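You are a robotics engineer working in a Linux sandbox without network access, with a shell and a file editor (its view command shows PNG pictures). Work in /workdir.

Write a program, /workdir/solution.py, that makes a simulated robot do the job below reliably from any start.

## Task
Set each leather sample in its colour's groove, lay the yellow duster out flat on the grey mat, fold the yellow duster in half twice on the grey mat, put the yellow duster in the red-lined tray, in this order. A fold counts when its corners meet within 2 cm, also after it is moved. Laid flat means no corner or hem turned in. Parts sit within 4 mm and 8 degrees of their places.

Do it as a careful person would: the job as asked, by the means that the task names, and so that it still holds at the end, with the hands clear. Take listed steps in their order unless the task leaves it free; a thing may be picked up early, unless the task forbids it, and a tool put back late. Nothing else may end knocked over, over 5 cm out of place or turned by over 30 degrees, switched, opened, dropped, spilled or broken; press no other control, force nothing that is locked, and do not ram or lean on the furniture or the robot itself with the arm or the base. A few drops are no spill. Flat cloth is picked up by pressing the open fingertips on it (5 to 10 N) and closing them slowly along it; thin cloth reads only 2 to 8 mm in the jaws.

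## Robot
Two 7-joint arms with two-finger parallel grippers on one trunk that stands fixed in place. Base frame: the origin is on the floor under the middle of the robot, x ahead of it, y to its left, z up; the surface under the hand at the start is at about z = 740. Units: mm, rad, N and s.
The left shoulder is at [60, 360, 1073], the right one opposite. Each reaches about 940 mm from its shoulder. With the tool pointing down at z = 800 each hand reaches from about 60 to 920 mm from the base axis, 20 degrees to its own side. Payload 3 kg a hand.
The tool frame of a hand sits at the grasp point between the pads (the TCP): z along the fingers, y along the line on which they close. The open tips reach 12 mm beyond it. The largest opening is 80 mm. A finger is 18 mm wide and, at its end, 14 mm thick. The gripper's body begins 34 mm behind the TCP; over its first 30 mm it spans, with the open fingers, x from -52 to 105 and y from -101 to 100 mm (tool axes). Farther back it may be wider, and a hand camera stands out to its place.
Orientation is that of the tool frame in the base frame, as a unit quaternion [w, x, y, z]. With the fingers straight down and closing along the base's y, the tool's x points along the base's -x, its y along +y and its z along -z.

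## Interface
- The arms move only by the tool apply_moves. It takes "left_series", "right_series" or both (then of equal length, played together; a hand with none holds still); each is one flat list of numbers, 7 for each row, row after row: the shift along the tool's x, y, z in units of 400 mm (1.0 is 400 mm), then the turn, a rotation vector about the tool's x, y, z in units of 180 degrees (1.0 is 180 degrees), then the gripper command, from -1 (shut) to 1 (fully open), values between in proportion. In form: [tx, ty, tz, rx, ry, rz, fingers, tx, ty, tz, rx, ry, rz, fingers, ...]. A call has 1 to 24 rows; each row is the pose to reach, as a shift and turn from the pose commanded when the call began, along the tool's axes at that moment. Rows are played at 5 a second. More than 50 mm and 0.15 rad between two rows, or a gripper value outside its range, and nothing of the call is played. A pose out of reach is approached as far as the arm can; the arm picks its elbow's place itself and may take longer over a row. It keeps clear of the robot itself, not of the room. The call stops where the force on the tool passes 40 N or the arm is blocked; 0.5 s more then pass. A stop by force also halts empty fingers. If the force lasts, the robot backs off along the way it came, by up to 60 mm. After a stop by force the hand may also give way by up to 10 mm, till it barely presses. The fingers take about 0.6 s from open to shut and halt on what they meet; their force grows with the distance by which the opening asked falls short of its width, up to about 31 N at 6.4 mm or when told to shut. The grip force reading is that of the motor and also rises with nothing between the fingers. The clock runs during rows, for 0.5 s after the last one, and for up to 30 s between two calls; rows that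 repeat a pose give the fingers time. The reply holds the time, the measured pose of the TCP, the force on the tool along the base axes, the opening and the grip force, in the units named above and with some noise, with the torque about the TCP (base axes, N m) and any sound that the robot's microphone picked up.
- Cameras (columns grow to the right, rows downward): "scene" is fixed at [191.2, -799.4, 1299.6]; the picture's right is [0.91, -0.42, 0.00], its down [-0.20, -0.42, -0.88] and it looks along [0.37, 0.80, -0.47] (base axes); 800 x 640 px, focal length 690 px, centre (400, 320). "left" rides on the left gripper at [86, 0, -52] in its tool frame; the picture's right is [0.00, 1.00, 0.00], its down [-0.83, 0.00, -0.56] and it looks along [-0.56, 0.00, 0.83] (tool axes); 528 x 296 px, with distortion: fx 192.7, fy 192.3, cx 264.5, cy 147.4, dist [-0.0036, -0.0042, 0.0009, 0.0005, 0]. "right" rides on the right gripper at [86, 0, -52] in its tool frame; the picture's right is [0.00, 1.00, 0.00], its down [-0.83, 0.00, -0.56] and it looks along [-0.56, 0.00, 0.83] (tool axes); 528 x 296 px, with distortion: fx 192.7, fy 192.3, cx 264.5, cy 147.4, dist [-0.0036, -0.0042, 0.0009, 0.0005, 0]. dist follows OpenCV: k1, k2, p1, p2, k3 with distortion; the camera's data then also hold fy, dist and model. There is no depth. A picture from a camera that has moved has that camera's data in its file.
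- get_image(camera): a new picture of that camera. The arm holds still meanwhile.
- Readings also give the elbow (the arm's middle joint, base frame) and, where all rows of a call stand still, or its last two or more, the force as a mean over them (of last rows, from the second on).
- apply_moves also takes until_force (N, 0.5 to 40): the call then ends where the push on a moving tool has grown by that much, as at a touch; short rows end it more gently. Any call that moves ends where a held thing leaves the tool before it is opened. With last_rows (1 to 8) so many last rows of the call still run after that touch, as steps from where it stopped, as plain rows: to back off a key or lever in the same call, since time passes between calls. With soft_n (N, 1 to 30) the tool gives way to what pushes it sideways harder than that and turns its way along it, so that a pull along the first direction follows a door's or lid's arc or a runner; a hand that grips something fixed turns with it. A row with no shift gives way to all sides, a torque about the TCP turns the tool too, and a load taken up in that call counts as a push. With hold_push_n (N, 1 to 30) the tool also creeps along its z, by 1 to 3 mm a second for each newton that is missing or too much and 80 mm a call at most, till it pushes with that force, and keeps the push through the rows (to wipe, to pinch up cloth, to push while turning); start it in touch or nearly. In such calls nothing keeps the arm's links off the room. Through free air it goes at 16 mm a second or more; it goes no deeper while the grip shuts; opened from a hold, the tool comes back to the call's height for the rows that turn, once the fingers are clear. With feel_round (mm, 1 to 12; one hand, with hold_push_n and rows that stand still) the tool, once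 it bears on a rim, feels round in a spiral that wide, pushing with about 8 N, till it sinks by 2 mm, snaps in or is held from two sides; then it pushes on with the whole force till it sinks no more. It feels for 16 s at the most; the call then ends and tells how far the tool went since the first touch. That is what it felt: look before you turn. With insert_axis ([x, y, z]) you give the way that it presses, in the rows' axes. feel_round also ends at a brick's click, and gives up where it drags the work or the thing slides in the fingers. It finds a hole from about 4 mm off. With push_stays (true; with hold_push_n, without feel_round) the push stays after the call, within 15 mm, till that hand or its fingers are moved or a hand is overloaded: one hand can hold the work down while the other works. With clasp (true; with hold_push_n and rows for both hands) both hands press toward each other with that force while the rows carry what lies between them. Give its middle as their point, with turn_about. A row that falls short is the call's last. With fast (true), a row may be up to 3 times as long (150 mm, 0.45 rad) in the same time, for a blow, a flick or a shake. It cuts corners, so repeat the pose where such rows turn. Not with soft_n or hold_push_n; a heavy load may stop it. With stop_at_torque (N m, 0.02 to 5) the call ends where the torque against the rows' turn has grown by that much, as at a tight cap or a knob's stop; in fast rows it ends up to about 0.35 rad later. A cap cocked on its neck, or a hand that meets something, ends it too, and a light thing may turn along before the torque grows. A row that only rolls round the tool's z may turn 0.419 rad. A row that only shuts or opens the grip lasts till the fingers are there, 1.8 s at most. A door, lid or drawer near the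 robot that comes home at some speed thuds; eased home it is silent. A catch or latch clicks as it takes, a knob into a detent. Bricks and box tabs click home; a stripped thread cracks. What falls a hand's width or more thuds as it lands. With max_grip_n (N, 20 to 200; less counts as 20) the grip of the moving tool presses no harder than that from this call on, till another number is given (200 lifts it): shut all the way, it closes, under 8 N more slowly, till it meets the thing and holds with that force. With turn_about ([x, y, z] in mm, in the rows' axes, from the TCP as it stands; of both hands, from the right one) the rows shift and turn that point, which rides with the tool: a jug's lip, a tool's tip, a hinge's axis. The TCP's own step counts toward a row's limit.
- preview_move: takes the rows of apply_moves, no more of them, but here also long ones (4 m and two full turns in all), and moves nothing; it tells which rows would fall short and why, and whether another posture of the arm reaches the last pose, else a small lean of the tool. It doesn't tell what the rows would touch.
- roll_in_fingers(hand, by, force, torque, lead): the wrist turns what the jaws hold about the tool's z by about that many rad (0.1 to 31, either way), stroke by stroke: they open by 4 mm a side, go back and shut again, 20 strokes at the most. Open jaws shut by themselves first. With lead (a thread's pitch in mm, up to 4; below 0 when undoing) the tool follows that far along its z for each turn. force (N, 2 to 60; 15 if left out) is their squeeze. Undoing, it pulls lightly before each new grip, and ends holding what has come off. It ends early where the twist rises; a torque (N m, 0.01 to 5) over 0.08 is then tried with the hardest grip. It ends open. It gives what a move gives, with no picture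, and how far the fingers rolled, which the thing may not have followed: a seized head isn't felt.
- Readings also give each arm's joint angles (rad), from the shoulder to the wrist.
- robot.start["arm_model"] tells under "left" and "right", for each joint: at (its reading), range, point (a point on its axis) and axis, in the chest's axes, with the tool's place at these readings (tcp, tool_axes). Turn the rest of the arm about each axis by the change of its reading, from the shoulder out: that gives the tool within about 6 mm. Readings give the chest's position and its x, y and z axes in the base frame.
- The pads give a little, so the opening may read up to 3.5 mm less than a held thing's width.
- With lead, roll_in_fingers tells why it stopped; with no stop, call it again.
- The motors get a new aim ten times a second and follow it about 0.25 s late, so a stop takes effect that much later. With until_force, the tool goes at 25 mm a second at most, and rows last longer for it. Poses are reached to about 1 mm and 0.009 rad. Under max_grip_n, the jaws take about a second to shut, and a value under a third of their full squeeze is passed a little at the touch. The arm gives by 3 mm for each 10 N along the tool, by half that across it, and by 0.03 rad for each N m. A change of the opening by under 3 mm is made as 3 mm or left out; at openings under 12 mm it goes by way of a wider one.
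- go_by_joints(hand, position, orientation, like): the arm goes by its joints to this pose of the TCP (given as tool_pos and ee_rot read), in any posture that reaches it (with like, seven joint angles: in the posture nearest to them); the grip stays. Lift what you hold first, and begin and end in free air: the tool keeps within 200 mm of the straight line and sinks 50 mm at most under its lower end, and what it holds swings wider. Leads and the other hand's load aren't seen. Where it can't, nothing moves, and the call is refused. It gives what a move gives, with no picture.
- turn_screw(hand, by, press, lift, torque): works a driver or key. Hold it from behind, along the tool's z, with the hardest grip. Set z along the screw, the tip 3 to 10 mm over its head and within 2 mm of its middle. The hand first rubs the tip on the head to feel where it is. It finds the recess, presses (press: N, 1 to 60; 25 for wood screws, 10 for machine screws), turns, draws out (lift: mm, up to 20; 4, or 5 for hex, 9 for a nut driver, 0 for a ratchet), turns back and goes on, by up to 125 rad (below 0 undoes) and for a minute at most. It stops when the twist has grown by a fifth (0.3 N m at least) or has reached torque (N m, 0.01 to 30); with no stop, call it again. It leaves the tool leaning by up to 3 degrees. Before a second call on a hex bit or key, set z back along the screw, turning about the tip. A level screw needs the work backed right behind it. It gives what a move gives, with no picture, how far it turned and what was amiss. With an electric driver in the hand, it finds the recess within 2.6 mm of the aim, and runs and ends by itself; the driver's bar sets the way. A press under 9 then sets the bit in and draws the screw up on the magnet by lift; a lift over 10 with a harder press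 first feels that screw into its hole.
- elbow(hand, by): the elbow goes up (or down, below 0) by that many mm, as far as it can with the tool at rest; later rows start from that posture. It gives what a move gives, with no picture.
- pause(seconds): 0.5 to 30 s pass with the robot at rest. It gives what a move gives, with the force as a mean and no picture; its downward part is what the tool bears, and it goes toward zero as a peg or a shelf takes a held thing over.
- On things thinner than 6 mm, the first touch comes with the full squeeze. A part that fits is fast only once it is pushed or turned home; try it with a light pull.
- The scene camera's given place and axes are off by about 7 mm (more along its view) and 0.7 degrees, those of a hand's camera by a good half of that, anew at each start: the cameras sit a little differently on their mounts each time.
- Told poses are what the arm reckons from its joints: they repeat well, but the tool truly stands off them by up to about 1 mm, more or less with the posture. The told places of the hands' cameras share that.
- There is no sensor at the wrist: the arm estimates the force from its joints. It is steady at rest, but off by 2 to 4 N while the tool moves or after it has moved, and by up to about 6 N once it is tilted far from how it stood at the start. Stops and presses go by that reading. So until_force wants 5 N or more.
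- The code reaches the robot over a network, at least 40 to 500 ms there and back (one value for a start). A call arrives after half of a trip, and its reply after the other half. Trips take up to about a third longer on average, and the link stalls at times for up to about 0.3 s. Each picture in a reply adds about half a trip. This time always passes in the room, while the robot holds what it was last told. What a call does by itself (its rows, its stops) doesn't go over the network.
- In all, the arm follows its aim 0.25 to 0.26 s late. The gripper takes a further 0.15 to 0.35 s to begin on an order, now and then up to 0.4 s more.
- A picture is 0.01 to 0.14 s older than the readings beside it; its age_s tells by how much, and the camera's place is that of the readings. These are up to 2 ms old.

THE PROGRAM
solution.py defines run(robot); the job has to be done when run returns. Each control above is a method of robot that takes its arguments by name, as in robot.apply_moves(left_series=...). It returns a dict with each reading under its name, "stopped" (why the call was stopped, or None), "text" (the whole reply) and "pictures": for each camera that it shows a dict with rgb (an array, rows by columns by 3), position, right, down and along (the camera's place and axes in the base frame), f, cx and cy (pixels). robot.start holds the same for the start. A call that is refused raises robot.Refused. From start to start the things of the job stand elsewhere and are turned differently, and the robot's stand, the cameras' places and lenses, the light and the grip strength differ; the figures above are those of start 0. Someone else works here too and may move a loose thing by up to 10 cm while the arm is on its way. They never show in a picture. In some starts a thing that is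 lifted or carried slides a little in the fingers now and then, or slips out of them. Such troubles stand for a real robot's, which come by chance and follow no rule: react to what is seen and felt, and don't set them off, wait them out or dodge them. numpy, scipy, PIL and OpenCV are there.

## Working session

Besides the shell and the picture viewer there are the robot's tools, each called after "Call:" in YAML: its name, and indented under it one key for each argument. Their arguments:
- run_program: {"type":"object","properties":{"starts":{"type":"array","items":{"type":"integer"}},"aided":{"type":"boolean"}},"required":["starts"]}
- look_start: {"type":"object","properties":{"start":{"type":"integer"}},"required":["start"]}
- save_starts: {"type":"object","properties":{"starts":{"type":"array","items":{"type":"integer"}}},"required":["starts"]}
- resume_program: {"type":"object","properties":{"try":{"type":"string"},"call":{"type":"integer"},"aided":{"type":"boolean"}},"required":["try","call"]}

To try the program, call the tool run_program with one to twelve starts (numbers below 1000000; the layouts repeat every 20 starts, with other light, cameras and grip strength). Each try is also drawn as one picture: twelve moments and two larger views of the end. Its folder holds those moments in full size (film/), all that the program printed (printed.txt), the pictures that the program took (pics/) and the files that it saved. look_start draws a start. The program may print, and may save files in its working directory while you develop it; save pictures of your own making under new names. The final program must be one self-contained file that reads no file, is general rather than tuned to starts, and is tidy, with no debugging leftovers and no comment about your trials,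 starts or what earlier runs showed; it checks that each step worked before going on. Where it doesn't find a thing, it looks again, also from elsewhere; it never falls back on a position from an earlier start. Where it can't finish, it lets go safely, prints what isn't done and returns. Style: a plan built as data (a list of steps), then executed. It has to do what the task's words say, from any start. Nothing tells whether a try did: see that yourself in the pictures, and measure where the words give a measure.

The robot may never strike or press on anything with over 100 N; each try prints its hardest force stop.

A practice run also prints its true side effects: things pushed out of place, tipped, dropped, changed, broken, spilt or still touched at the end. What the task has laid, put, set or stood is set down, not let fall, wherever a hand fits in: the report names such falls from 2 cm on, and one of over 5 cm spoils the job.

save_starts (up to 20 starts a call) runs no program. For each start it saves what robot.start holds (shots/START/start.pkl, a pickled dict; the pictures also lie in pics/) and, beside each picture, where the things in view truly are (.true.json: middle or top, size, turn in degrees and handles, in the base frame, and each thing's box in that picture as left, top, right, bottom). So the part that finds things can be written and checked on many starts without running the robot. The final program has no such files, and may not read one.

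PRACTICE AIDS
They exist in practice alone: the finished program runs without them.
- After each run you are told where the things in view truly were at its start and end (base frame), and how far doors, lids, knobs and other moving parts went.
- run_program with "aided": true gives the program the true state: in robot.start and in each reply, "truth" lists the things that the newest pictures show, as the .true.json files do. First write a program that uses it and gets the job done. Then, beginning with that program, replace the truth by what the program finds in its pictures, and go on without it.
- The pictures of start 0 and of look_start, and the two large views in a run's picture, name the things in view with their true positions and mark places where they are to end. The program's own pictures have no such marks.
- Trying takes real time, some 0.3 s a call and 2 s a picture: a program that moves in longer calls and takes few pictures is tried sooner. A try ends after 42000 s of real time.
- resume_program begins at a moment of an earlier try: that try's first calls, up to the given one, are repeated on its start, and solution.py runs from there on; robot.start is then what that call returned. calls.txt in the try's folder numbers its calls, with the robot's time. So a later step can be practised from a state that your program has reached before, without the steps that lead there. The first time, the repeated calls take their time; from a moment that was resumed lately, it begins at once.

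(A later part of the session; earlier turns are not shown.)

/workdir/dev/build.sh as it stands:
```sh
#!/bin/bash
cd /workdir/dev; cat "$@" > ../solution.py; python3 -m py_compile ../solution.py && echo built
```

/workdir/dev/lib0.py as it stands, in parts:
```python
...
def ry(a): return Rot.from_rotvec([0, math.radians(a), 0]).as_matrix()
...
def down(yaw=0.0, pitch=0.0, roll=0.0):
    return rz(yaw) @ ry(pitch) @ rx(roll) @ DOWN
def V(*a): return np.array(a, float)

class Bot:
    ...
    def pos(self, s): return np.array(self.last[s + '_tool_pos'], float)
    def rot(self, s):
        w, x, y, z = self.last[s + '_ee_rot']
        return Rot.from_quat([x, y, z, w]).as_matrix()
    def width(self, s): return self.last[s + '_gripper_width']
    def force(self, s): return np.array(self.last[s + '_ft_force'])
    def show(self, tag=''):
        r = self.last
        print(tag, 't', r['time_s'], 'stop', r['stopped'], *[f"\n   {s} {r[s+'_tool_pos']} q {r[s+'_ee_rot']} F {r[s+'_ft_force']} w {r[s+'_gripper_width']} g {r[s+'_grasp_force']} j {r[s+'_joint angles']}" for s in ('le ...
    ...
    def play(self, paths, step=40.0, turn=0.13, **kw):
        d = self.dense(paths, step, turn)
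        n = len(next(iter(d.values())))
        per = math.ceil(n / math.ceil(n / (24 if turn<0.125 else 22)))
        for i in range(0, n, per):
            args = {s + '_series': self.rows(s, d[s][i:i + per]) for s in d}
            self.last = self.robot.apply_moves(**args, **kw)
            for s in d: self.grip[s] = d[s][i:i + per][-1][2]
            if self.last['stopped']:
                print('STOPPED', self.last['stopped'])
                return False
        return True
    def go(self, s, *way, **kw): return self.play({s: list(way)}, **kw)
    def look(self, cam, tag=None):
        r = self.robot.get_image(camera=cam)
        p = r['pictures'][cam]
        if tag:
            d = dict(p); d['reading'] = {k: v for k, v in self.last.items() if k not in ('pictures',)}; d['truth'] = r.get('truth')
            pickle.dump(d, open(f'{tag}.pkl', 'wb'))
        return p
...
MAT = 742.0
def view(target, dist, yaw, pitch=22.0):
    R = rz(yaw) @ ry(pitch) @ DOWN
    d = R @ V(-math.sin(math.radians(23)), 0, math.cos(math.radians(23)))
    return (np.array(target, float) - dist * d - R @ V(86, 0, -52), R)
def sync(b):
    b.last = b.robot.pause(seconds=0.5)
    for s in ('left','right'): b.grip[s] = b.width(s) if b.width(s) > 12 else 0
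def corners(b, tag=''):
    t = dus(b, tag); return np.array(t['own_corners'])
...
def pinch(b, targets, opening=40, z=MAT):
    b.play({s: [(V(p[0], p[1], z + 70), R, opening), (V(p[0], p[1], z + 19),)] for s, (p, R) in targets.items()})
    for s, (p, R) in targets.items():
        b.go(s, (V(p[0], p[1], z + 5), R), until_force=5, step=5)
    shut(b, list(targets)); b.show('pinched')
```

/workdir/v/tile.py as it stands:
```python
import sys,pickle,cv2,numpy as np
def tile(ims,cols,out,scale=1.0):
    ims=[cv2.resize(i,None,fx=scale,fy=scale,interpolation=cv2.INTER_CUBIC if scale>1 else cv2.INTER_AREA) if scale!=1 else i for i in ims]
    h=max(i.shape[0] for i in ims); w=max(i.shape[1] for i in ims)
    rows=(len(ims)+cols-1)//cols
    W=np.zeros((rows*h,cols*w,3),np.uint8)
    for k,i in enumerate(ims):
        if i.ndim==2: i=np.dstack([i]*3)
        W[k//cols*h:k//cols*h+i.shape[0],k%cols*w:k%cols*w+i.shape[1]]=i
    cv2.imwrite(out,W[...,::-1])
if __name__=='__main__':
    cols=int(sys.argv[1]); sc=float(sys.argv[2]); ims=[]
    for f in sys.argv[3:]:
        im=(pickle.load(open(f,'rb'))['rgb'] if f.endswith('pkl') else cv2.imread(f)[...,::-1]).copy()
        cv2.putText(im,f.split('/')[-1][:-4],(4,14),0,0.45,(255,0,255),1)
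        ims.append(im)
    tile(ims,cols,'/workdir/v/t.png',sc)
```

Call:
resume_program:
  try: "003_start0"
  call: 9
  aided: true

```text
start 0: the program ran to its end; ended at 71 s after 23 calls; force stops 0; side effects: duster is still touched; picture: runs/005_start0/film.png
truly, at the start (base frame, mm): grooved sample board middle [410.0, -253.0, 746.0], turned -92.0 degrees; tan leather sample middle [680.0, -247.0, 745.0], turned -104.0 degrees; black leather sample middle [544.0, -278.0, 745.0], turned -98.0 degrees; red leather sample middle [678.0, -319.0, 745.0], turned 60.0 degrees; teal leather sample middle [543.0, -163.0, 745.0], turned -90.0 degrees; brown studded leather sample middle [561.0, -335.0, 745.0], turned -89.0 degrees; silver glitter leather sample middle [559.0, -234.0, 745.0], turned -80.0 degrees; pink glitter leather sample middle [698.0, -171.0, 746.0], turned 162.0 degrees; yellow duster middle [708.0, 388.0, 757.0], its own corners [[816.0, 420.0, 741.0], [794.0, 338.0, 748.0], [585.0, 387.0, 741.0], [716.0, 471.0, 742.0]], 27% lying open; grey mat top [517.0, 60.0, 742.0], turned 90.0 degrees; cloth tray top [435.0, 366.0, 744.0], turned -92.0 degrees; sample leaflet middle [863.0, -224.0, 873.0], turned -92.0 degrees; red-lined tray middle [435.0, 366.0, 752.0], turned -92.0 degrees; blue-lined tray middle [682.0, -505.0, 750.0], turned -90.0 degrees; folded teal t-shirt middle [473.0, -502.0, 771.0], turned -89.0 degrees
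truly, at the end (base frame, mm): grooved sample board middle [410.0, -253.0, 746.0], turned -92.0 degrees; tan leather sample middle [680.0, -247.0, 745.0], turned -104.0 degrees; black leather sample middle [544.0, -278.0, 745.0], turned -98.0 degrees; red leather sample middle [678.0, -319.0, 745.0], turned 60.0 degrees; teal leather sample middle [543.0, -164.0, 745.0], turned -91.0 degrees; brown studded leather sample middle [561.0, -335.0, 745.0], turned -89.0 degrees; silver glitter leather sample middle [559.0, -234.0, 745.0], turned -80.0 degrees; pink glitter leather sample middle [698.0, -171.0, 746.0], turned 162.0 degrees; yellow duster middle [556.0, -49.0, 757.0], its own corners [[596.0, -54.0, 754.0], [574.0, -243.0, 748.0], [591.0, -43.0, 745.0], [522.0, 134.0, 743.0]], 44% lying open; grey mat top [517.0, 60.0, 742.0], turned 90.0 degrees; cloth tray top [435.0, 366.0, 744.0], turned -92.0 degrees; sample leaflet middle [863.0, -224.0, 873.0], turned -92.0 degrees; folded teal t-shirt middle [476.0, -498.0, 750.0], turned -91.0 degrees; folded teal t-shirt middle [473.0, -502.0, 771.0], turned -89.0 degrees; blue-lined tray middle [682.0, -505.0, 750.0], turned -90.0 degrees
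 T ([[628.0, 196.0, 754.0], [588.0, 44.0, 744.0], [498.0, 134.0, 752.0], [598.0, 199.0, 745.0]], 0.29, 810.0)
42.7026572227478
STOPPED stopped in row 3 (right hand): the force on the tool changed by as much as was asked; the commanded pose now lies on the row's line, as far along as the tool got
pinched t 50.5 stop None 
   left [560.4, 329.8, 950.3] q [0.001, 0.0, 1.0, -0.001] F [0.5, 0.1, 0.1] w 80.0 g 0.0 j [-0.054, 0.037, 0.115, 2.368, -0.005, 0.735, 0.065] 
   right [588.8, 66.1, 755.4] q [0.003, -0.707, 0.708, 0.0] F [-3.4, -0.9, 6.3] w 2.6 g 5.7 j [0.14, 1.005, 0.628, 1.593, -0.764, 0.798, -0.469]
 T ([[628.0, 195.0, 754.0], [587.0, 40.0, 745.0], [499.0, 131.0, 755.0], [598.0, 199.0, 745.0]], 0.28, 809.0)
71.03575801849365
 T ([[549.0, 112.0, 940.0], [534.0, 82.0, 1174.0], [554.0, 72.0, 941.0], [548.0, 169.0, 831.0]], 0.18, 1192.0)
 T ([[549.0, 113.0, 941.0], [534.0, 82.0, 1174.0], [555.0, 72.0, 941.0], [545.0, 160.0, 831.0]], 0.17, 1193.0)
 T ([[595.0, -54.0, 754.0], [574.0, -242.0, 748.0], [591.0, -43.0, 744.0], [522.0, 136.0, 743.0]], 0.44, 786.0)
 T ([[596.0, -54.0, 754.0], [574.0, -243.0, 748.0], [591.0, -43.0, 745.0], [522.0, 134.0, 743.0]], 0.44, 786.0)
 t 70.9 stop None 
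   left [592.7, 60.9, 1062.4] q [-0.188, 0.0, 0.982, 0.0] F [1.5, -0.3, 0.3] w 80.0 g 0.1 j [0.033, 0.476, 0.538, 1.468, -0.038, 1.583, 0.565] 
   right [580.0, -229.1, 779.8] q [0.0, -0.707, 0.708, -0.002] F [-0.5, 1.1, -1.1] w 2.2 g 4.7 j [-0.342, 0.597, 0.527, 2.208, -0.651, 0.489, -0.869]
123.7258358001709
```

```bash
cd /workdir; python3 v/tile.py 2 1.5 runs/005_start0/d?.pkl;  cat runs/005_start0/calls.txt | tr '\n' ';'
```

```text
1 2.6 s apply_moves;2 5.5 s apply_moves;3 5.6 s get_image;4 14.3 s apply_moves;5 14.5 s get_image;6 17.6 s apply_moves;7 20.7 s apply_moves;8 20.8 s get_image;9 21.1 s get_image;10 22.3 s pause;11 22.5 s get_image;12 23.7 s pause;13 26.7 s apply_moves;14 29.6 s apply_moves;15 33.9 s apply_moves;16 34.1 s get_image;17 35.3 s pause;18 39.1 s apply_moves;19 39.2 s get_image;20 41.2 s apply_moves;21 42.4 s apply_moves;22 50.5 s apply_moves;23 50.6 s get_image;24 54.3 s apply_moves;25 54.5 s get_image;26 58.0 s apply_moves;27 58.1 s get_image;28 61.1 s apply_moves;29 66.1 s apply_moves;30 69.5 s apply_moves;31 69.7 s get_image;32 70.9 s pause;
```

View /workdir/v/t.png

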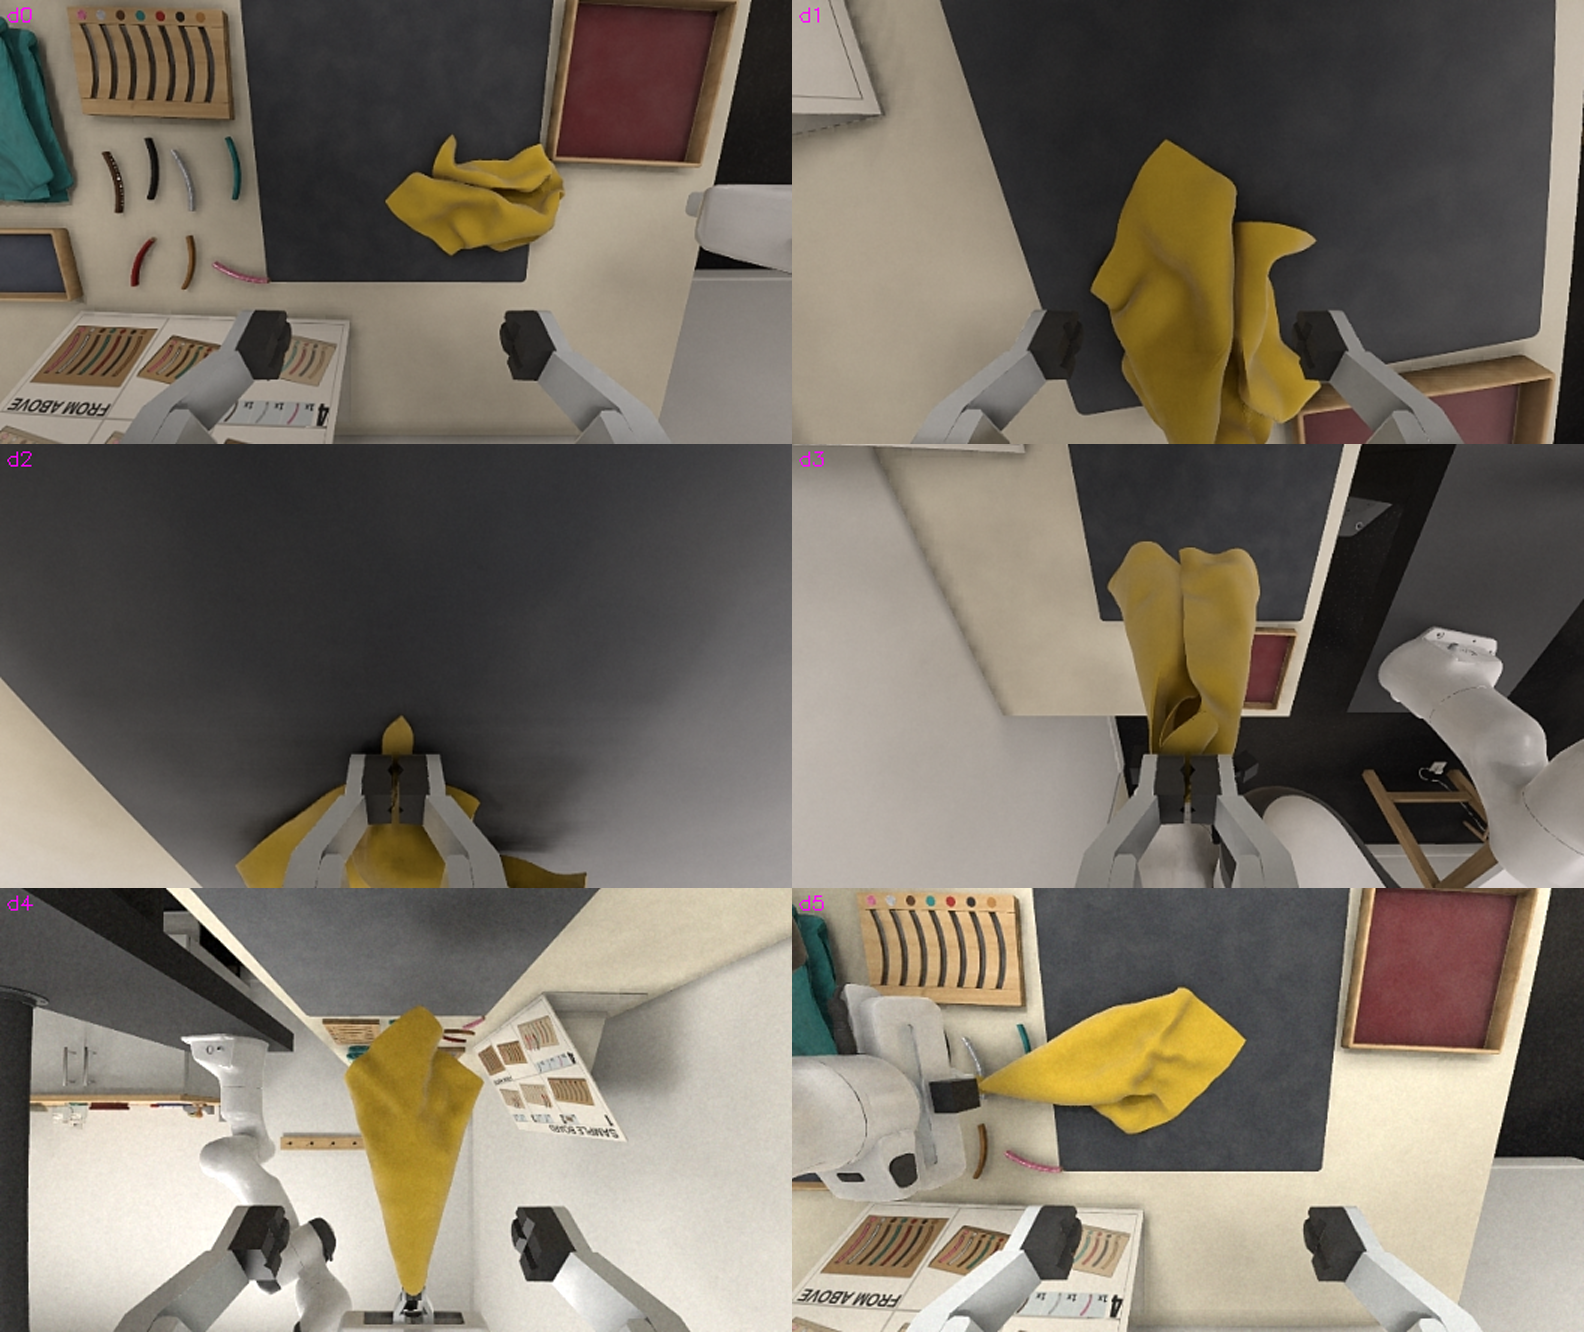

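```bash
cd /workdir/dev; cat > e5.py <<'E'
def shut(b, sides, n=2, push=7, to=0):
    paths = {}
    for s in sides:
        p, R, g = b.pos(s), b.rot(s), b.grip[s]
        paths[s] = [(p, R, g + (to - g) * min(1, (i + 1) / n)) for i in range(n)]
    b.play(paths, hold_push_n=push)
def run(robot):
    b = Bot(robot); sync(b); t0=time.time()
    b.look('left'); sync(b); c = corners(b); C = c[3]
    e1 = V(-0.6,-0.8,0); e2 = V(0.8,-0.6,0)
    pinch(b, {'left': (C+55*e1+20*e2, down(-90))}, opening=35); b.look('left','e0')
    b.last = robot.pause(seconds=0.5); b.show()
    L = np.linalg.norm(b.pos('left')-b.pos('right')); print('L', L)
    b.play({'left':[(b.pos('left')+V(0,0,40),),(V(640,60+140,1000),)], 'right':[(b.pos('right')+V(0,20,20),),(V(640,60-140,1000),)]}); b.show(); corners(b)
    for d in (300,315,330,345):
        b.play({'left':[(V(640,60+d/2,1000),)]*3, 'right':[(V(640,60-d/2,1000),)]*3}); print(d, b.force('left'), b.force('right'), b.width('left'), b.width('right'), corners(b))
        b.look('left',f'e1_{d}')
    d=330
    b.play({s:[(V(640,60+k*d/2,970),),(V(450,60+k*d/2,785),),(V(420,60+k*d/2,765),)] for s,k in (('left',1),('right',-1))}, step=25); corners(b)
    b.play({'left':[(None,None,50),(b.pos('left')+V(0,0,60),),view((520,60,MAT),400,0)+(80,)], 'right':[(None,None,50),(b.pos('right')+V(0,0,60),),(V(480,-330,950),None,80)]})
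    b.look('left','e2'); sync(b); corners(b); b.show(); print(time.time()-t0)
E
./build.sh lib0.py e5.py
```

```text
built
```

Call:
resume_program:
  try: "005_start0"
  call: 32
  aided: true

```text
start 0: the program ran to its end; ended at 101 s after 21 calls; force stops 0; side effects: none; picture: runs/006_start0/film.png
truly, at the start (base frame, mm): grooved sample board middle [410.0, -253.0, 746.0], turned -92.0 degrees; tan leather sample middle [680.0, -247.0, 745.0], turned -104.0 degrees; black leather sample middle [544.0, -278.0, 745.0], turned -98.0 degrees; red leather sample middle [678.0, -319.0, 745.0], turned 60.0 degrees; teal leather sample middle [543.0, -163.0, 745.0], turned -90.0 degrees; brown studded leather sample middle [561.0, -335.0, 745.0], turned -89.0 degrees; silver glitter leather sample middle [559.0, -234.0, 745.0], turned -80.0 degrees; pink glitter leather sample middle [698.0, -171.0, 746.0], turned 162.0 degrees; yellow duster middle [708.0, 388.0, 757.0], its own corners [[816.0, 420.0, 741.0], [794.0, 338.0, 748.0], [585.0, 387.0, 741.0], [716.0, 471.0, 742.0]], 27% lying open; grey mat top [517.0, 60.0, 742.0], turned 90.0 degrees; cloth tray top [435.0, 366.0, 744.0], turned -92.0 degrees; sample leaflet middle [863.0, -224.0, 873.0], turned -92.0 degrees; red-lined tray middle [435.0, 366.0, 752.0], turned -92.0 degrees; blue-lined tray middle [682.0, -505.0, 750.0], turned -90.0 degrees; folded teal t-shirt middle [473.0, -502.0, 771.0], turned -89.0 degrees
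truly, at the end (base frame, mm): grooved sample board middle [410.0, -253.0, 746.0], turned -92.0 degrees; tan leather sample middle [680.0, -247.0, 745.0], turned -104.0 degrees; black leather sample middle [544.0, -278.0, 745.0], turned -98.0 degrees; red leather sample middle [678.0, -319.0, 745.0], turned 60.0 degrees; teal leather sample middle [543.0, -164.0, 745.0], turned -91.0 degrees; brown studded leather sample middle [561.0, -335.0, 745.0], turned -89.0 degrees; silver glitter leather sample middle [559.0, -234.0, 745.0], turned -80.0 degrees; pink glitter leather sample middle [698.0, -171.0, 746.0], turned 162.0 degrees; yellow duster middle [479.0, 80.0, 747.0], its own corners [[618.0, 67.0, 747.0], [417.0, -117.0, 757.0], [599.0, 95.0, 743.0], [435.0, 266.0, 766.0]], 50% lying open; grey mat top [517.0, 60.0, 742.0], turned 90.0 degrees; cloth tray top [435.0, 366.0, 744.0], turned -92.0 degrees; folded teal t-shirt middle [473.0, -502.0, 771.0], turned -89.0 degrees; folded teal t-shirt middle [476.0, -498.0, 750.0], turned -91.0 degrees; blue-lined tray middle [682.0, -505.0, 750.0], turned -90.0 degrees; sample leaflet middle [863.0, -224.0, 873.0], turned -92.0 degrees
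g 30.3 j [-0.028, 0.654, 0.515, 2.206, -0.738, 0.457, -0.494] 
   right [580.0, -229.1, 779.9] q [0.001, -0.707, 0.708, -0.002] F [-1.9, 0.4, -0.5] w 2.2 g 4.8 j [-0.342, 0.597, 0.527, 2.208, -0.651, 0.489, -0.869]
 t 83.0 stop None 
   left [505.3, 76.6, 755.2] q [-0.001, 0.708, 0.706, -0.002] F [-1.8, 2.6, 8.1] w 1.6 g 30.7 j [-0.028, 0.654, 0.515, 2.206, -0.738, 0.457, -0.494] 
   right [580.0, -229.0, 779.9] q [0.001, -0.707, 0.708, -0.002] F [-1.8, 0.5, -0.6] w 2.2 g 4.3 j [-0.342, 0.597, 0.527, 2.208, -0.651, 0.489, -0.869]
L 315.565429031762
 t 85.3 stop None 
   left [638.2, 200.8, 997.9] q [-0.001, 0.707, 0.707, -0.001] F [-1.1, -1.0, -0.8] w 1.6 g 30.3 j [-0.471, 0.319, 0.794, 1.957, -0.272, 0.977, -1.121] 
   right [640.2, -79.7, 999.3] q [0.0, -0.707, 0.708, -0.001] F [-1.0, 1.3, 0.6] w 2.2 g 5.0 j [-0.208, 0.466, 0.756, 1.765, -0.365, 1.056, -0.89]
 T ([[635.0, 60.0, 781.0], [636.0, -94.0, 968.0], [644.0, 91.0, 786.0], [656.0, 235.0, 992.0]], 0.25, 997.0)
 T ([[634.0, 62.0, 787.0], [636.0, -105.0, 969.0], [643.0, 91.0, 794.0], [659.0, 243.0, 992.0]], 0.23, 999.0)
300 [-0.6 -0.5  0. ] [-2.   0.4 -0.3] 1.6 2.2 [[ 634.   62.  787.]
 [ 636. -105.  969.]
 [ 643.   91.  794.]
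 [ 659.  243.  992.]]
 T ([[633.0, 63.0, 792.0], [637.0, -111.0, 968.0], [642.0, 92.0, 799.0], [659.0, 251.0, 990.0]], 0.2, 998.0)
315 [-0.1 -1.5  0.2] [-1.6  0.5 -1.6] 1.6 2.2 [[ 633.   63.  792.]
 [ 637. -111.  968.]
 [ 642.   92.  799.]
 [ 659.  251.  990.]]
 T ([[638.0, 62.0, 799.0], [636.0, -119.0, 967.0], [635.0, 91.0, 807.0], [663.0, 251.0, 991.0]], 0.21, 999.0)
330 [-1.2 -0.1  0.5] [-2.2  1.1  0.6] 1.6 2.2 [[ 638.   62.  799.]
 [ 636. -119.  967.]
 [ 635.   91.  807.]
 [ 663.  251.  991.]]
 T ([[643.0, 64.0, 805.0], [635.0, -126.0, 968.0], [620.0, 91.0, 815.0], [666.0, 252.0, 991.0]], 0.2, 999.0)
345 [-1.6 -2.6  0.4] [-2.3  1.4  0.3] 1.6 2.2 [[ 643.   64.  805.]
 [ 635. -126.  968.]
 [ 620.   91.  815.]
 [ 666.  252.  991.]]
 T ([[619.0, 66.0, 748.0], [420.0, -121.0, 743.0], [599.0, 94.0, 743.0], [433.0, 259.0, 777.0]], 0.48, 777.0)
 T ([[618.0, 67.0, 747.0], [417.0, -117.0, 757.0], [599.0, 95.0, 743.0], [435.0, 266.0, 766.0]], 0.5, 766.0)
 t 101.0 stop None 
   left [574.0, 61.3, 1060.5] q [-0.19, -0.002, 0.982, 0.0] F [0.0, -0.4, -0.2] w 80.0 g 0.0 j [-0.138, 0.468, 0.749, 1.56, -0.096, 1.552, 0.628] 
   right [480.8, -329.6, 948.5] q [-0.002, -0.706, 0.708, -0.001] F [-2.0, -1.1, -0.4] w 80.0 g 0.0 j [-0.623, -0.23, 0.716, 2.62, 0.225, 0.71, -1.66]
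71.13597249984741
```

```bash
cd /workdir; python3 v/tile.py 2 1.4 runs/006_start0/e*.pkl;  tail -n +33 runs/006_start0/calls.txt | tr '\n' ';'
```

```text
33 72.0 s pause;34 72.2 s get_image;35 73.4 s pause;36 77.8 s apply_moves;37 79.2 s apply_moves;38 81.6 s apply_moves;39 81.8 s get_image;40 83.0 s pause;41 85.3 s apply_moves;42 86.6 s apply_moves;43 86.8 s get_image;44 88.1 s apply_moves;45 88.2 s get_image;46 89.6 s apply_moves;47 89.7 s get_image;48 91.1 s apply_moves;49 91.2 s get_image;50 95.0 s apply_moves;51 99.6 s apply_moves;52 99.8 s get_image;53 101.0 s pause;
```

View /workdir/v/t.png

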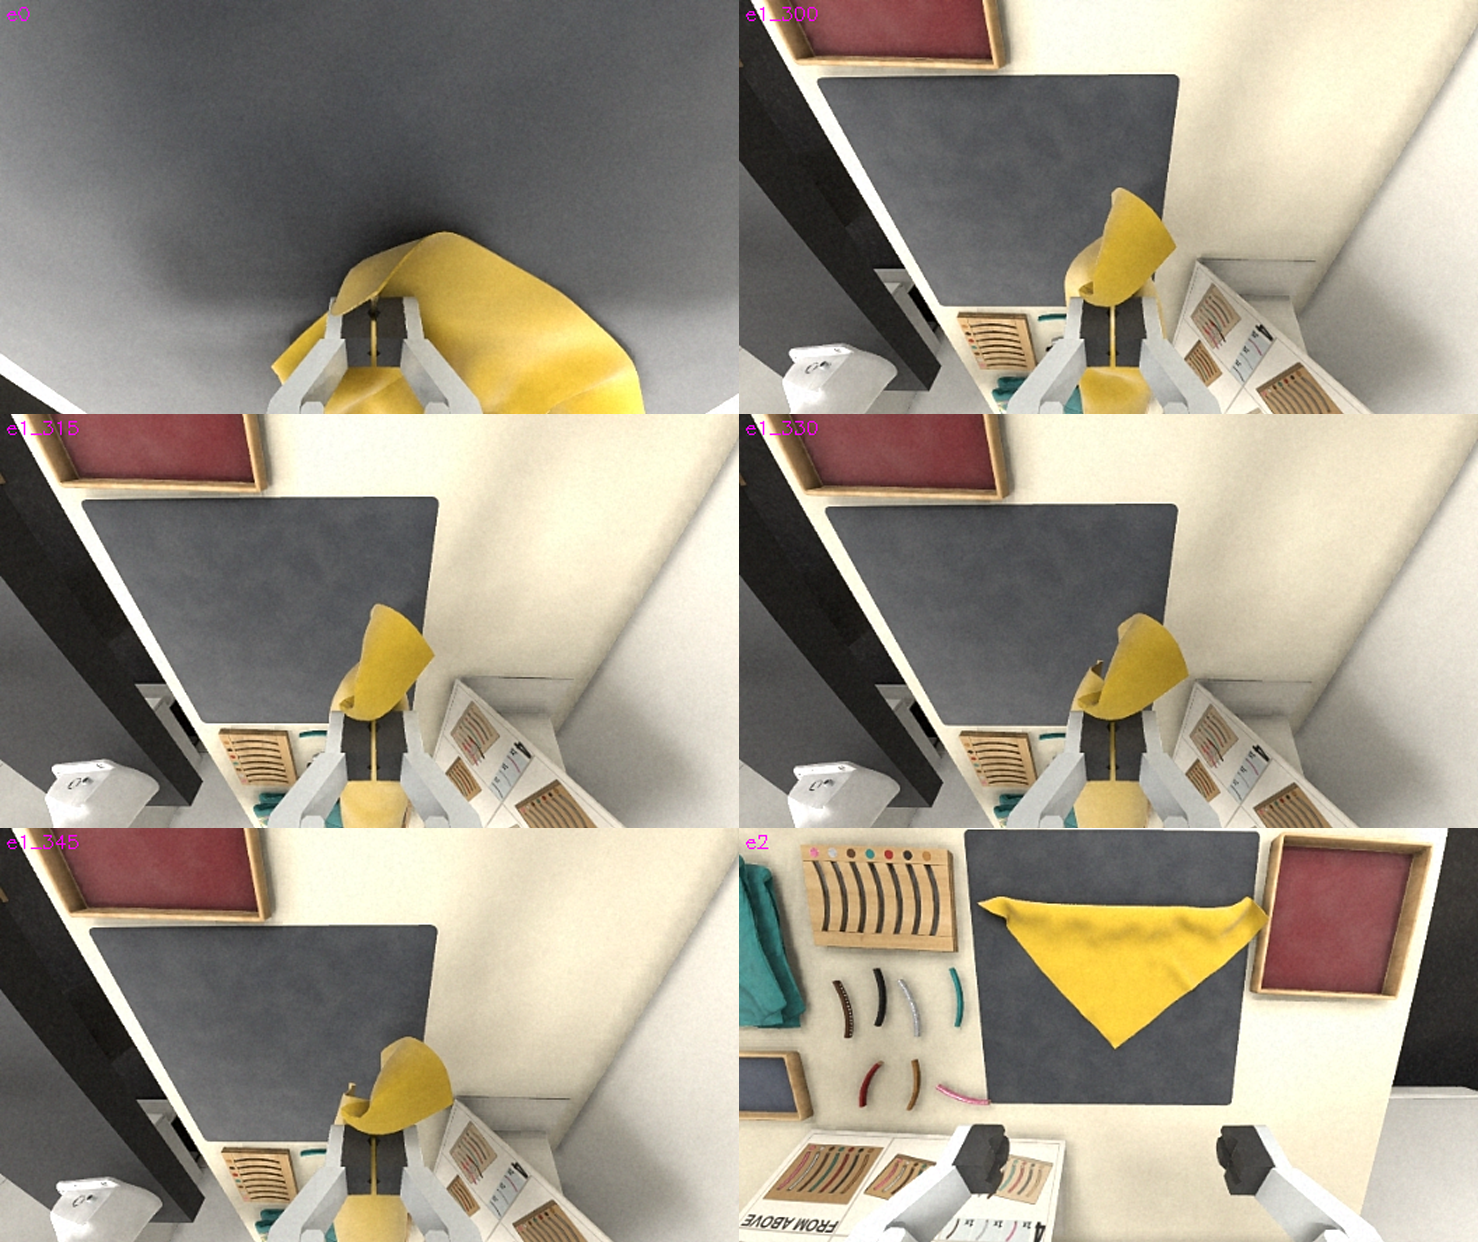

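```bash
cd /workdir/dev; cat >> lib0.py <<'E'
def shut(b, sides, n=2, push=7, to=0):
    paths = {}
    for s in sides:
        p, R, g = b.pos(s), b.rot(s), b.grip[s]
        paths[s] = [(p, R, g + (to - g) * min(1, (i + 1) / n)) for i in range(n)]
    b.play(paths, hold_push_n=push)
def unit(v): v=np.array(v,float); return v/np.linalg.norm(v)
def flat(v): return V(v[0],v[1],0)
def show2(b, tag=''):
    r=b.last; print(tag, r['time_s'], *[(r[s+'_tool_pos'], r[s+'_gripper_width'], r[s+'_grasp_force'], r[s+'_ft_force']) for s in ('left','right')])
def pinch(b, targets, opening=40, z=MAT):
    b.play({s: [(V(p[0], p[1], z + 70), R, opening), (V(p[0], p[1], z + 15),)] for s, (p, R) in targets.items()})
    shut(b, list(targets)); show2(b, 'pinched')
def edge_pinch(b, Pr, Pl, inner, a=20, d=20, opening=30):
    e = unit(flat(Pl-Pr)); n = V(-e[1], e[0], 0); n *= np.sign(n@(inner-Pr))
    phi = math.degrees(math.atan2(-e[0], e[1]))
    pinch(b, {'right': (Pr+a*e+d*n, down(90+phi)), 'left': (Pl-a*e+d*n, down(-90+phi))}, opening)
    return e, n
def pair(x, y, z, D, g=None, pitch=0):
    return {'left': (V(x, y+D/2, z), ry(pitch)@down(-90), g), 'right': (V(x, y-D/2, z), ry(pitch)@down(90), g)}
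def both(b, *ws, **kw): return b.play({s: [w[s] for w in ws] for s in ('left','right')}, **kw)
def overview(b, tag):
    b.play({'left':[(b.pos('left')+V(0,0,70),),view((520,60,MAT),400,0)+(80,)], 'right':[(b.pos('right')+V(0,0,70),),(V(480,-330,950),None,80)]})
    b.look('left',tag); sync(b); return corners(b, tag)
E
cat > e6.py <<'E'
def run(robot):
    b = Bot(robot); sync(b); t0=time.time()
    b.look('left'); sync(b); c = corners(b)
    e, n = edge_pinch(b, c[1], c[0], c[3]); b.look('left','f0'); b.look('right','f1')
    D = np.linalg.norm(b.pos('left')-b.pos('right')); print('D', D)
    up = {s:(b.pos(s)+V(0,0,100),None,None) for s in ('left','right')}
    both(b, up, pair(400,60,1020,D), step=30); corners(b); b.look('left','f2'); b.look('right','f3'); b.look('scene','f4')
    both(b, pair(350,60,1005,D), pair(590,60,775,D), pair(636,60,765,D), pair(636,60,757,D), step=25); corners(b); b.look('left','f5')
    both(b, pair(636,60,757,D,35), pair(636,60,757,D,35)); b.look('left','f6'); corners(b)
    overview(b,'f7'); print(time.time()-t0)
E
./build.sh lib0.py e6.py
```

```text
built
```

Call:
resume_program:
  try: "006_start0"
  call: 53
  aided: true

```text
start 0: the program ran to its end; ended at 128 s after 18 calls; force stops 1, the hardest at 61 N; side effects: none; picture: runs/007_start0/film.png
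truly, at the start (base frame, mm): grooved sample board middle [410.0, -253.0, 746.0], turned -92.0 degrees; tan leather sample middle [680.0, -247.0, 745.0], turned -104.0 degrees; black leather sample middle [544.0, -278.0, 745.0], turned -98.0 degrees; red leather sample middle [678.0, -319.0, 745.0], turned 60.0 degrees; teal leather sample middle [543.0, -163.0, 745.0], turned -90.0 degrees; brown studded leather sample middle [561.0, -335.0, 745.0], turned -89.0 degrees; silver glitter leather sample middle [559.0, -234.0, 745.0], turned -80.0 degrees; pink glitter leather sample middle [698.0, -171.0, 746.0], turned 162.0 degrees; yellow duster middle [708.0, 388.0, 757.0], its own corners [[816.0, 420.0, 741.0], [794.0, 338.0, 748.0], [585.0, 387.0, 741.0], [716.0, 471.0, 742.0]], 27% lying open; grey mat top [517.0, 60.0, 742.0], turned 90.0 degrees; cloth tray top [435.0, 366.0, 744.0], turned -92.0 degrees; sample leaflet middle [863.0, -224.0, 873.0], turned -92.0 degrees; red-lined tray middle [435.0, 366.0, 752.0], turned -92.0 degrees; blue-lined tray middle [682.0, -505.0, 750.0], turned -90.0 degrees; folded teal t-shirt middle [473.0, -502.0, 771.0], turned -89.0 degrees
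truly, at the end (base frame, mm): grooved sample board middle [410.0, -253.0, 746.0], turned -92.0 degrees; tan leather sample middle [680.0, -247.0, 745.0], turned -104.0 degrees; black leather sample middle [544.0, -278.0, 745.0], turned -98.0 degrees; red leather sample middle [678.0, -319.0, 745.0], turned 60.0 degrees; teal leather sample middle [543.0, -164.0, 745.0], turned -91.0 degrees; brown studded leather sample middle [561.0, -335.0, 745.0], turned -89.0 degrees; silver glitter leather sample middle [559.0, -234.0, 745.0], turned -80.0 degrees; pink glitter leather sample middle [698.0, -171.0, 746.0], turned 162.0 degrees; yellow duster middle [492.0, -7.0, 750.0], its own corners [[447.0, -138.0, 751.0], [663.0, -61.0, 744.0], [420.0, -113.0, 744.0], [441.0, 140.0, 743.0]], 43% lying open; grey mat top [517.0, 60.0, 742.0], turned 90.0 degrees; cloth tray top [435.0, 366.0, 744.0], turned -92.0 degrees; folded teal t-shirt middle [473.0, -502.0, 771.0], turned -89.0 degrees; folded teal t-shirt middle [476.0, -498.0, 750.0], turned -91.0 degrees; blue-lined tray middle [682.0, -505.0, 750.0], turned -90.0 degrees; sample leaflet middle [863.0, -224.0, 873.0], turned -92.0 degrees
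 T ([[618.0, 67.0, 747.0], [417.0, -117.0, 757.0], [599.0, 95.0, 743.0], [435.0, 266.0, 766.0]], 0.5, 766.0)
STOPPED stopped in row 2 (right hand): the force on the tool passed its limit at 61 N (the readings are from after the stop); the commanded pose is now the measured one
pinched 111.7 ([589.4, 67.2, 755.6], 0.0, 24.4, [0.9, 0.0, 1.9]) ([419.0, -88.6, 755.5], 7.7, 24.7, [-1.7, 1.2, -0.1])
D 230.8891725482163
 T ([[397.0, -106.0, 802.0], [391.0, -71.0, 1033.0], [431.0, -99.0, 776.0], [441.0, 141.0, 753.0]], 0.18, 1033.0)
 T ([[447.0, -139.0, 750.0], [629.0, -70.0, 772.0], [420.0, -113.0, 744.0], [441.0, 140.0, 743.0]], 0.41, 781.0)
 T ([[447.0, -138.0, 751.0], [646.0, -68.0, 755.0], [420.0, -113.0, 744.0], [441.0, 140.0, 743.0]], 0.42, 780.0)
f7 T ([[447.0, -138.0, 751.0], [663.0, -61.0, 744.0], [420.0, -113.0, 744.0], [441.0, 140.0, 743.0]], 0.43, 780.0)
59.0016086101532
```

```bash
cd /workdir; python3 v/tile.py 3 1 runs/007_start0/f[0-35-7].pkl;  tail -n +54 runs/007_start0/calls.txt | tr '\n' ';'
```

```text
54 102.1 s pause;55 102.3 s get_image;56 103.5 s pause;57 108.4 s apply_moves;58 111.7 s apply_moves;59 111.9 s get_image;60 112.1 s get_image;61 115.7 s apply_moves;62 115.8 s get_image;63 116.0 s get_image;64 116.3 s get_image;65 121.1 s apply_moves;66 121.2 s get_image;67 122.8 s apply_moves;68 123.0 s get_image;69 126.7 s apply_moves;70 126.9 s get_image;71 128.1 s pause;
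```

View /workdir/v/t.png

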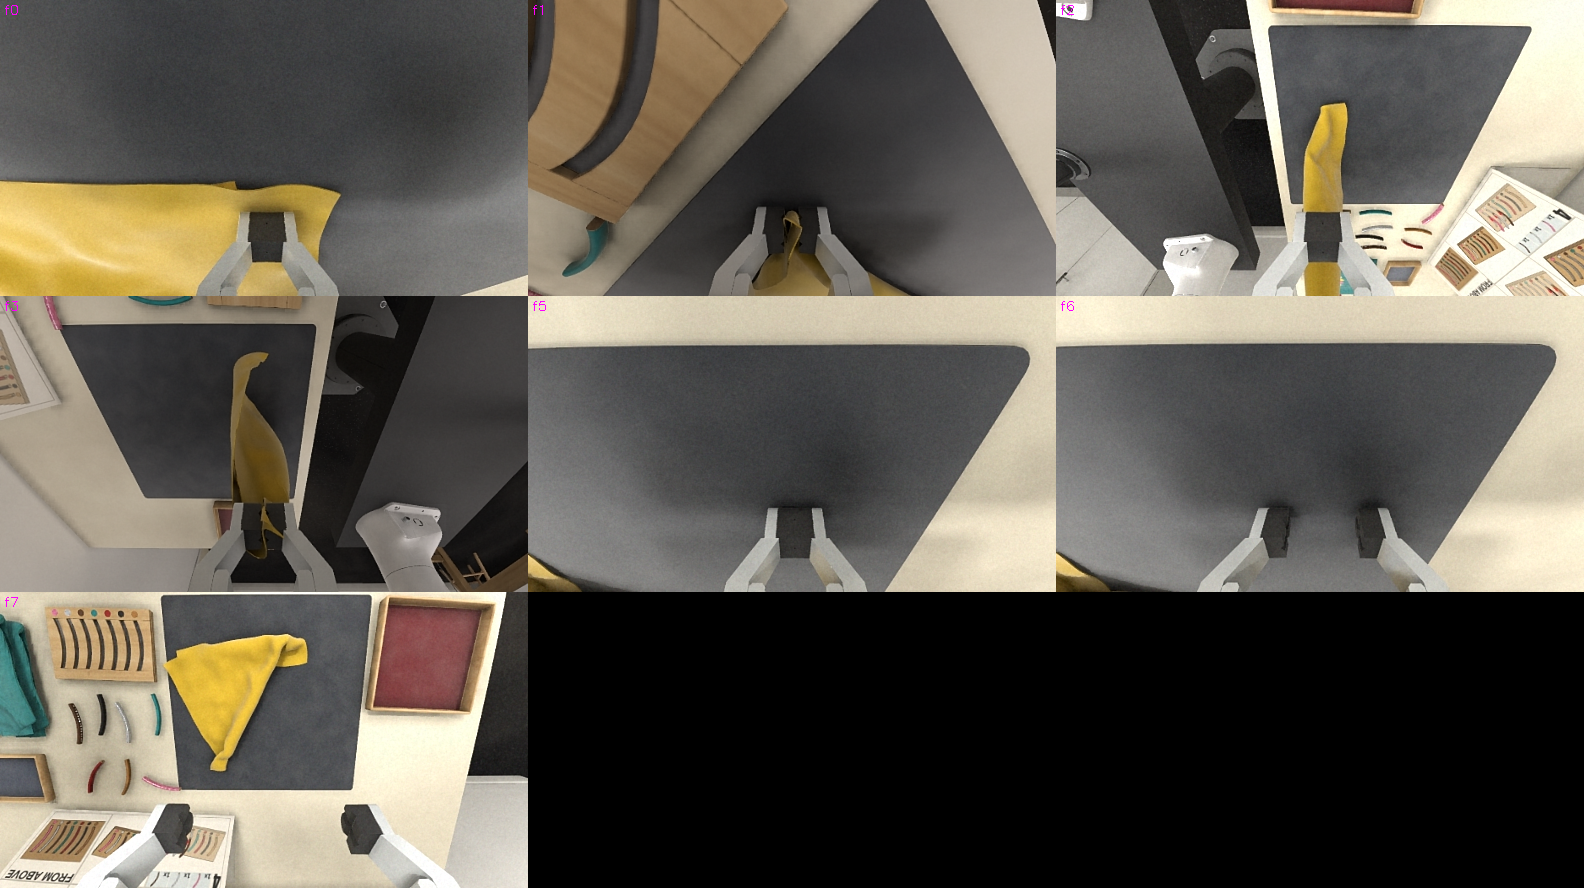

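```bash
cd /workdir/dev; cat >> lib0.py <<'E'
def pinch(b, targets, opening=40, z=MAT, n=3):
    b.play({s: [(V(p[0], p[1], z + 70), R, opening), (V(p[0], p[1], z + 19),)] for s, (p, R) in targets.items()})
    for s, (p, R) in targets.items():
        f0 = b.force(s)
        b.go(s, (V(p[0], p[1], z + 7), R), until_force=5, step=4); print(s, 'touch', b.pos(s), f0, b.force(s))
        g = b.grip[s]; p = b.pos(s)
        b.go(s, *[(p, R, x) for x in [g] + list(np.linspace(g, 0, n + 1)[1:])], hold_push_n=7); print(s, 'shut', b.last['time_s'], b.pos(s), b.force(s), b.width(s), b.last[s+'_grasp_force'])
E
sed -i "s/print('STOPPED', self.last\['stopped'\])/if 'as much as was asked' not in self.last['stopped']: print('STOPPED', self.last['stopped'])/" lib0.py
./build.sh lib0.py e6.py
```

```text
built
```

Call:
resume_program:
  try: "006_start0"
  call: 53
  aided: true

```text
start 0: the program ran to its end; ended at 137 s after 21 calls; force stops 1, the hardest at 61 N; side effects: none; picture: runs/008_start0/film.png
truly, at the start (base frame, mm): grooved sample board middle [410.0, -253.0, 746.0], turned -92.0 degrees; tan leather sample middle [680.0, -247.0, 745.0], turned -104.0 degrees; black leather sample middle [544.0, -278.0, 745.0], turned -98.0 degrees; red leather sample middle [678.0, -319.0, 745.0], turned 60.0 degrees; teal leather sample middle [543.0, -163.0, 745.0], turned -90.0 degrees; brown studded leather sample middle [561.0, -335.0, 745.0], turned -89.0 degrees; silver glitter leather sample middle [559.0, -234.0, 745.0], turned -80.0 degrees; pink glitter leather sample middle [698.0, -171.0, 746.0], turned 162.0 degrees; yellow duster middle [708.0, 388.0, 757.0], its own corners [[816.0, 420.0, 741.0], [794.0, 338.0, 748.0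], [585.0, 387.0, 741.0], [716.0, 471.0, 742.0]], 27% lying open; grey mat top [517.0, 60.0, 742.0], turned 90.0 degrees; cloth tray top [435.0, 366.0, 744.0], turned -92.0 degrees; sample leaflet middle [863.0, -224.0, 873.0], turned -92.0 degrees; red-lined tray middle [435.0, 366.0, 752.0], turned -92.0 degrees; blue-lined tray middle [682.0, -505.0, 750.0], turned -90.0 degrees; folded teal t-shirt middle [473.0, -502.0, 771.0], turned -89.0 degrees
truly, at the end (base frame, mm): grooved sample board middle [410.0, -253.0, 746.0], turned -92.0 degrees; tan leather sample middle [680.0, -247.0, 745.0], turned -104.0 degrees; black leather sample middle [544.0, -278.0, 745.0], turned -98.0 degrees; red leather sample middle [678.0, -319.0, 745.0], turned 60.0 degrees; teal leather sample middle [543.0, -164.0, 745.0], turned -91.0 degrees; brown studded leather sample middle [561.0, -335.0, 745.0], turned -89.0 degrees; silver glitter leather sample middle [559.0, -234.0, 745.0], turned -80.0 degrees; pink glitter leather sample middle [698.0, -171.0, 746.0], turned 162.0 degrees; yellow duster middle [489.0, -6.0, 752.0], its own corners [[435.0, -127.0, 747.0], [653.0, -75.0, 748.0], [415.0, -106.0, 743.0], [429.0, 144.0, 743.0]], 40% lying open; grey mat top [517.0, 60.0, 742.0], turned 90.0 degrees; cloth tray top [435.0, 366.0, 744.0], turned -92.0 degrees; folded teal t-shirt middle [473.0, -502.0, 771.0], turned -89.0 degrees; folded teal t-shirt middle [476.0, -498.0, 750.0], turned -91.0 degrees; blue-lined tray middle [682.0, -505.0, 750.0], turned -90.0 degrees; sample leaflet middle [863.0, -224.0, 873.0], turned -92.0 degrees
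 T ([[618.0, 67.0, 747.0], [417.0, -117.0, 757.0], [599.0, 95.0, 743.0], [435.0, 266.0, 766.0]], 0.5, 766.0)
right touch [419.3 -88.5 755.8] [-3.   0.8  0.7] [-2.2 -0.5  0.1]
right shut 112.4 [418.1 -87.8 755.5] [-3.8  1.6  3.5] 8.5 23.4
STOPPED stopped in row 2 (right hand): the force on the tool passed its limit at 61 N (the readings are from after the stop); the commanded pose is now the measured one
left touch [589.5  66.5 761.1] [ 2.4  0.1 -0.1] [ 1.4 -0.2 -1.5]
left shut 120.2 [589.5  67.3 755.2] [-0.2  1.4  6.2] 0.0 1.2
D 231.49421159070044
 T ([[401.0, -101.0, 798.0], [401.0, -65.0, 1037.0], [428.0, -95.0, 775.0], [429.0, 147.0, 755.0]], 0.19, 1037.0)
 T ([[435.0, -127.0, 746.0], [634.0, -62.0, 777.0], [414.0, -105.0, 743.0], [429.0, 144.0, 743.0]], 0.38, 780.0)
 T ([[435.0, -127.0, 746.0], [653.0, -52.0, 762.0], [415.0, -106.0, 743.0], [429.0, 144.0, 743.0]], 0.38, 777.0)
f7 T ([[435.0, -127.0, 747.0], [653.0, -75.0, 748.0], [415.0, -106.0, 743.0], [429.0, 144.0, 743.0]], 0.4, 777.0)
81.33577919006348
```

```bash
cd /workdir; python3 v/tile.py 3 1 runs/008_start0/f[0-35-7].pkl;  tail -n +54 runs/008_start0/calls.txt | tr '\n' ';'
```

```text
54 102.1 s pause;55 102.3 s get_image;56 103.5 s pause;57 108.4 s apply_moves;58 109.8 s apply_moves;59 112.4 s apply_moves;60 113.3 s apply_moves;61 120.2 s apply_moves;62 120.3 s get_image;63 120.5 s get_image;64 124.1 s apply_moves;65 124.2 s get_image;66 124.5 s get_image;67 124.7 s get_image;68 129.5 s apply_moves;69 129.6 s get_image;70 131.3 s apply_moves;71 131.4 s get_image;72 135.2 s apply_moves;73 135.3 s get_image;74 136.5 s pause;
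```

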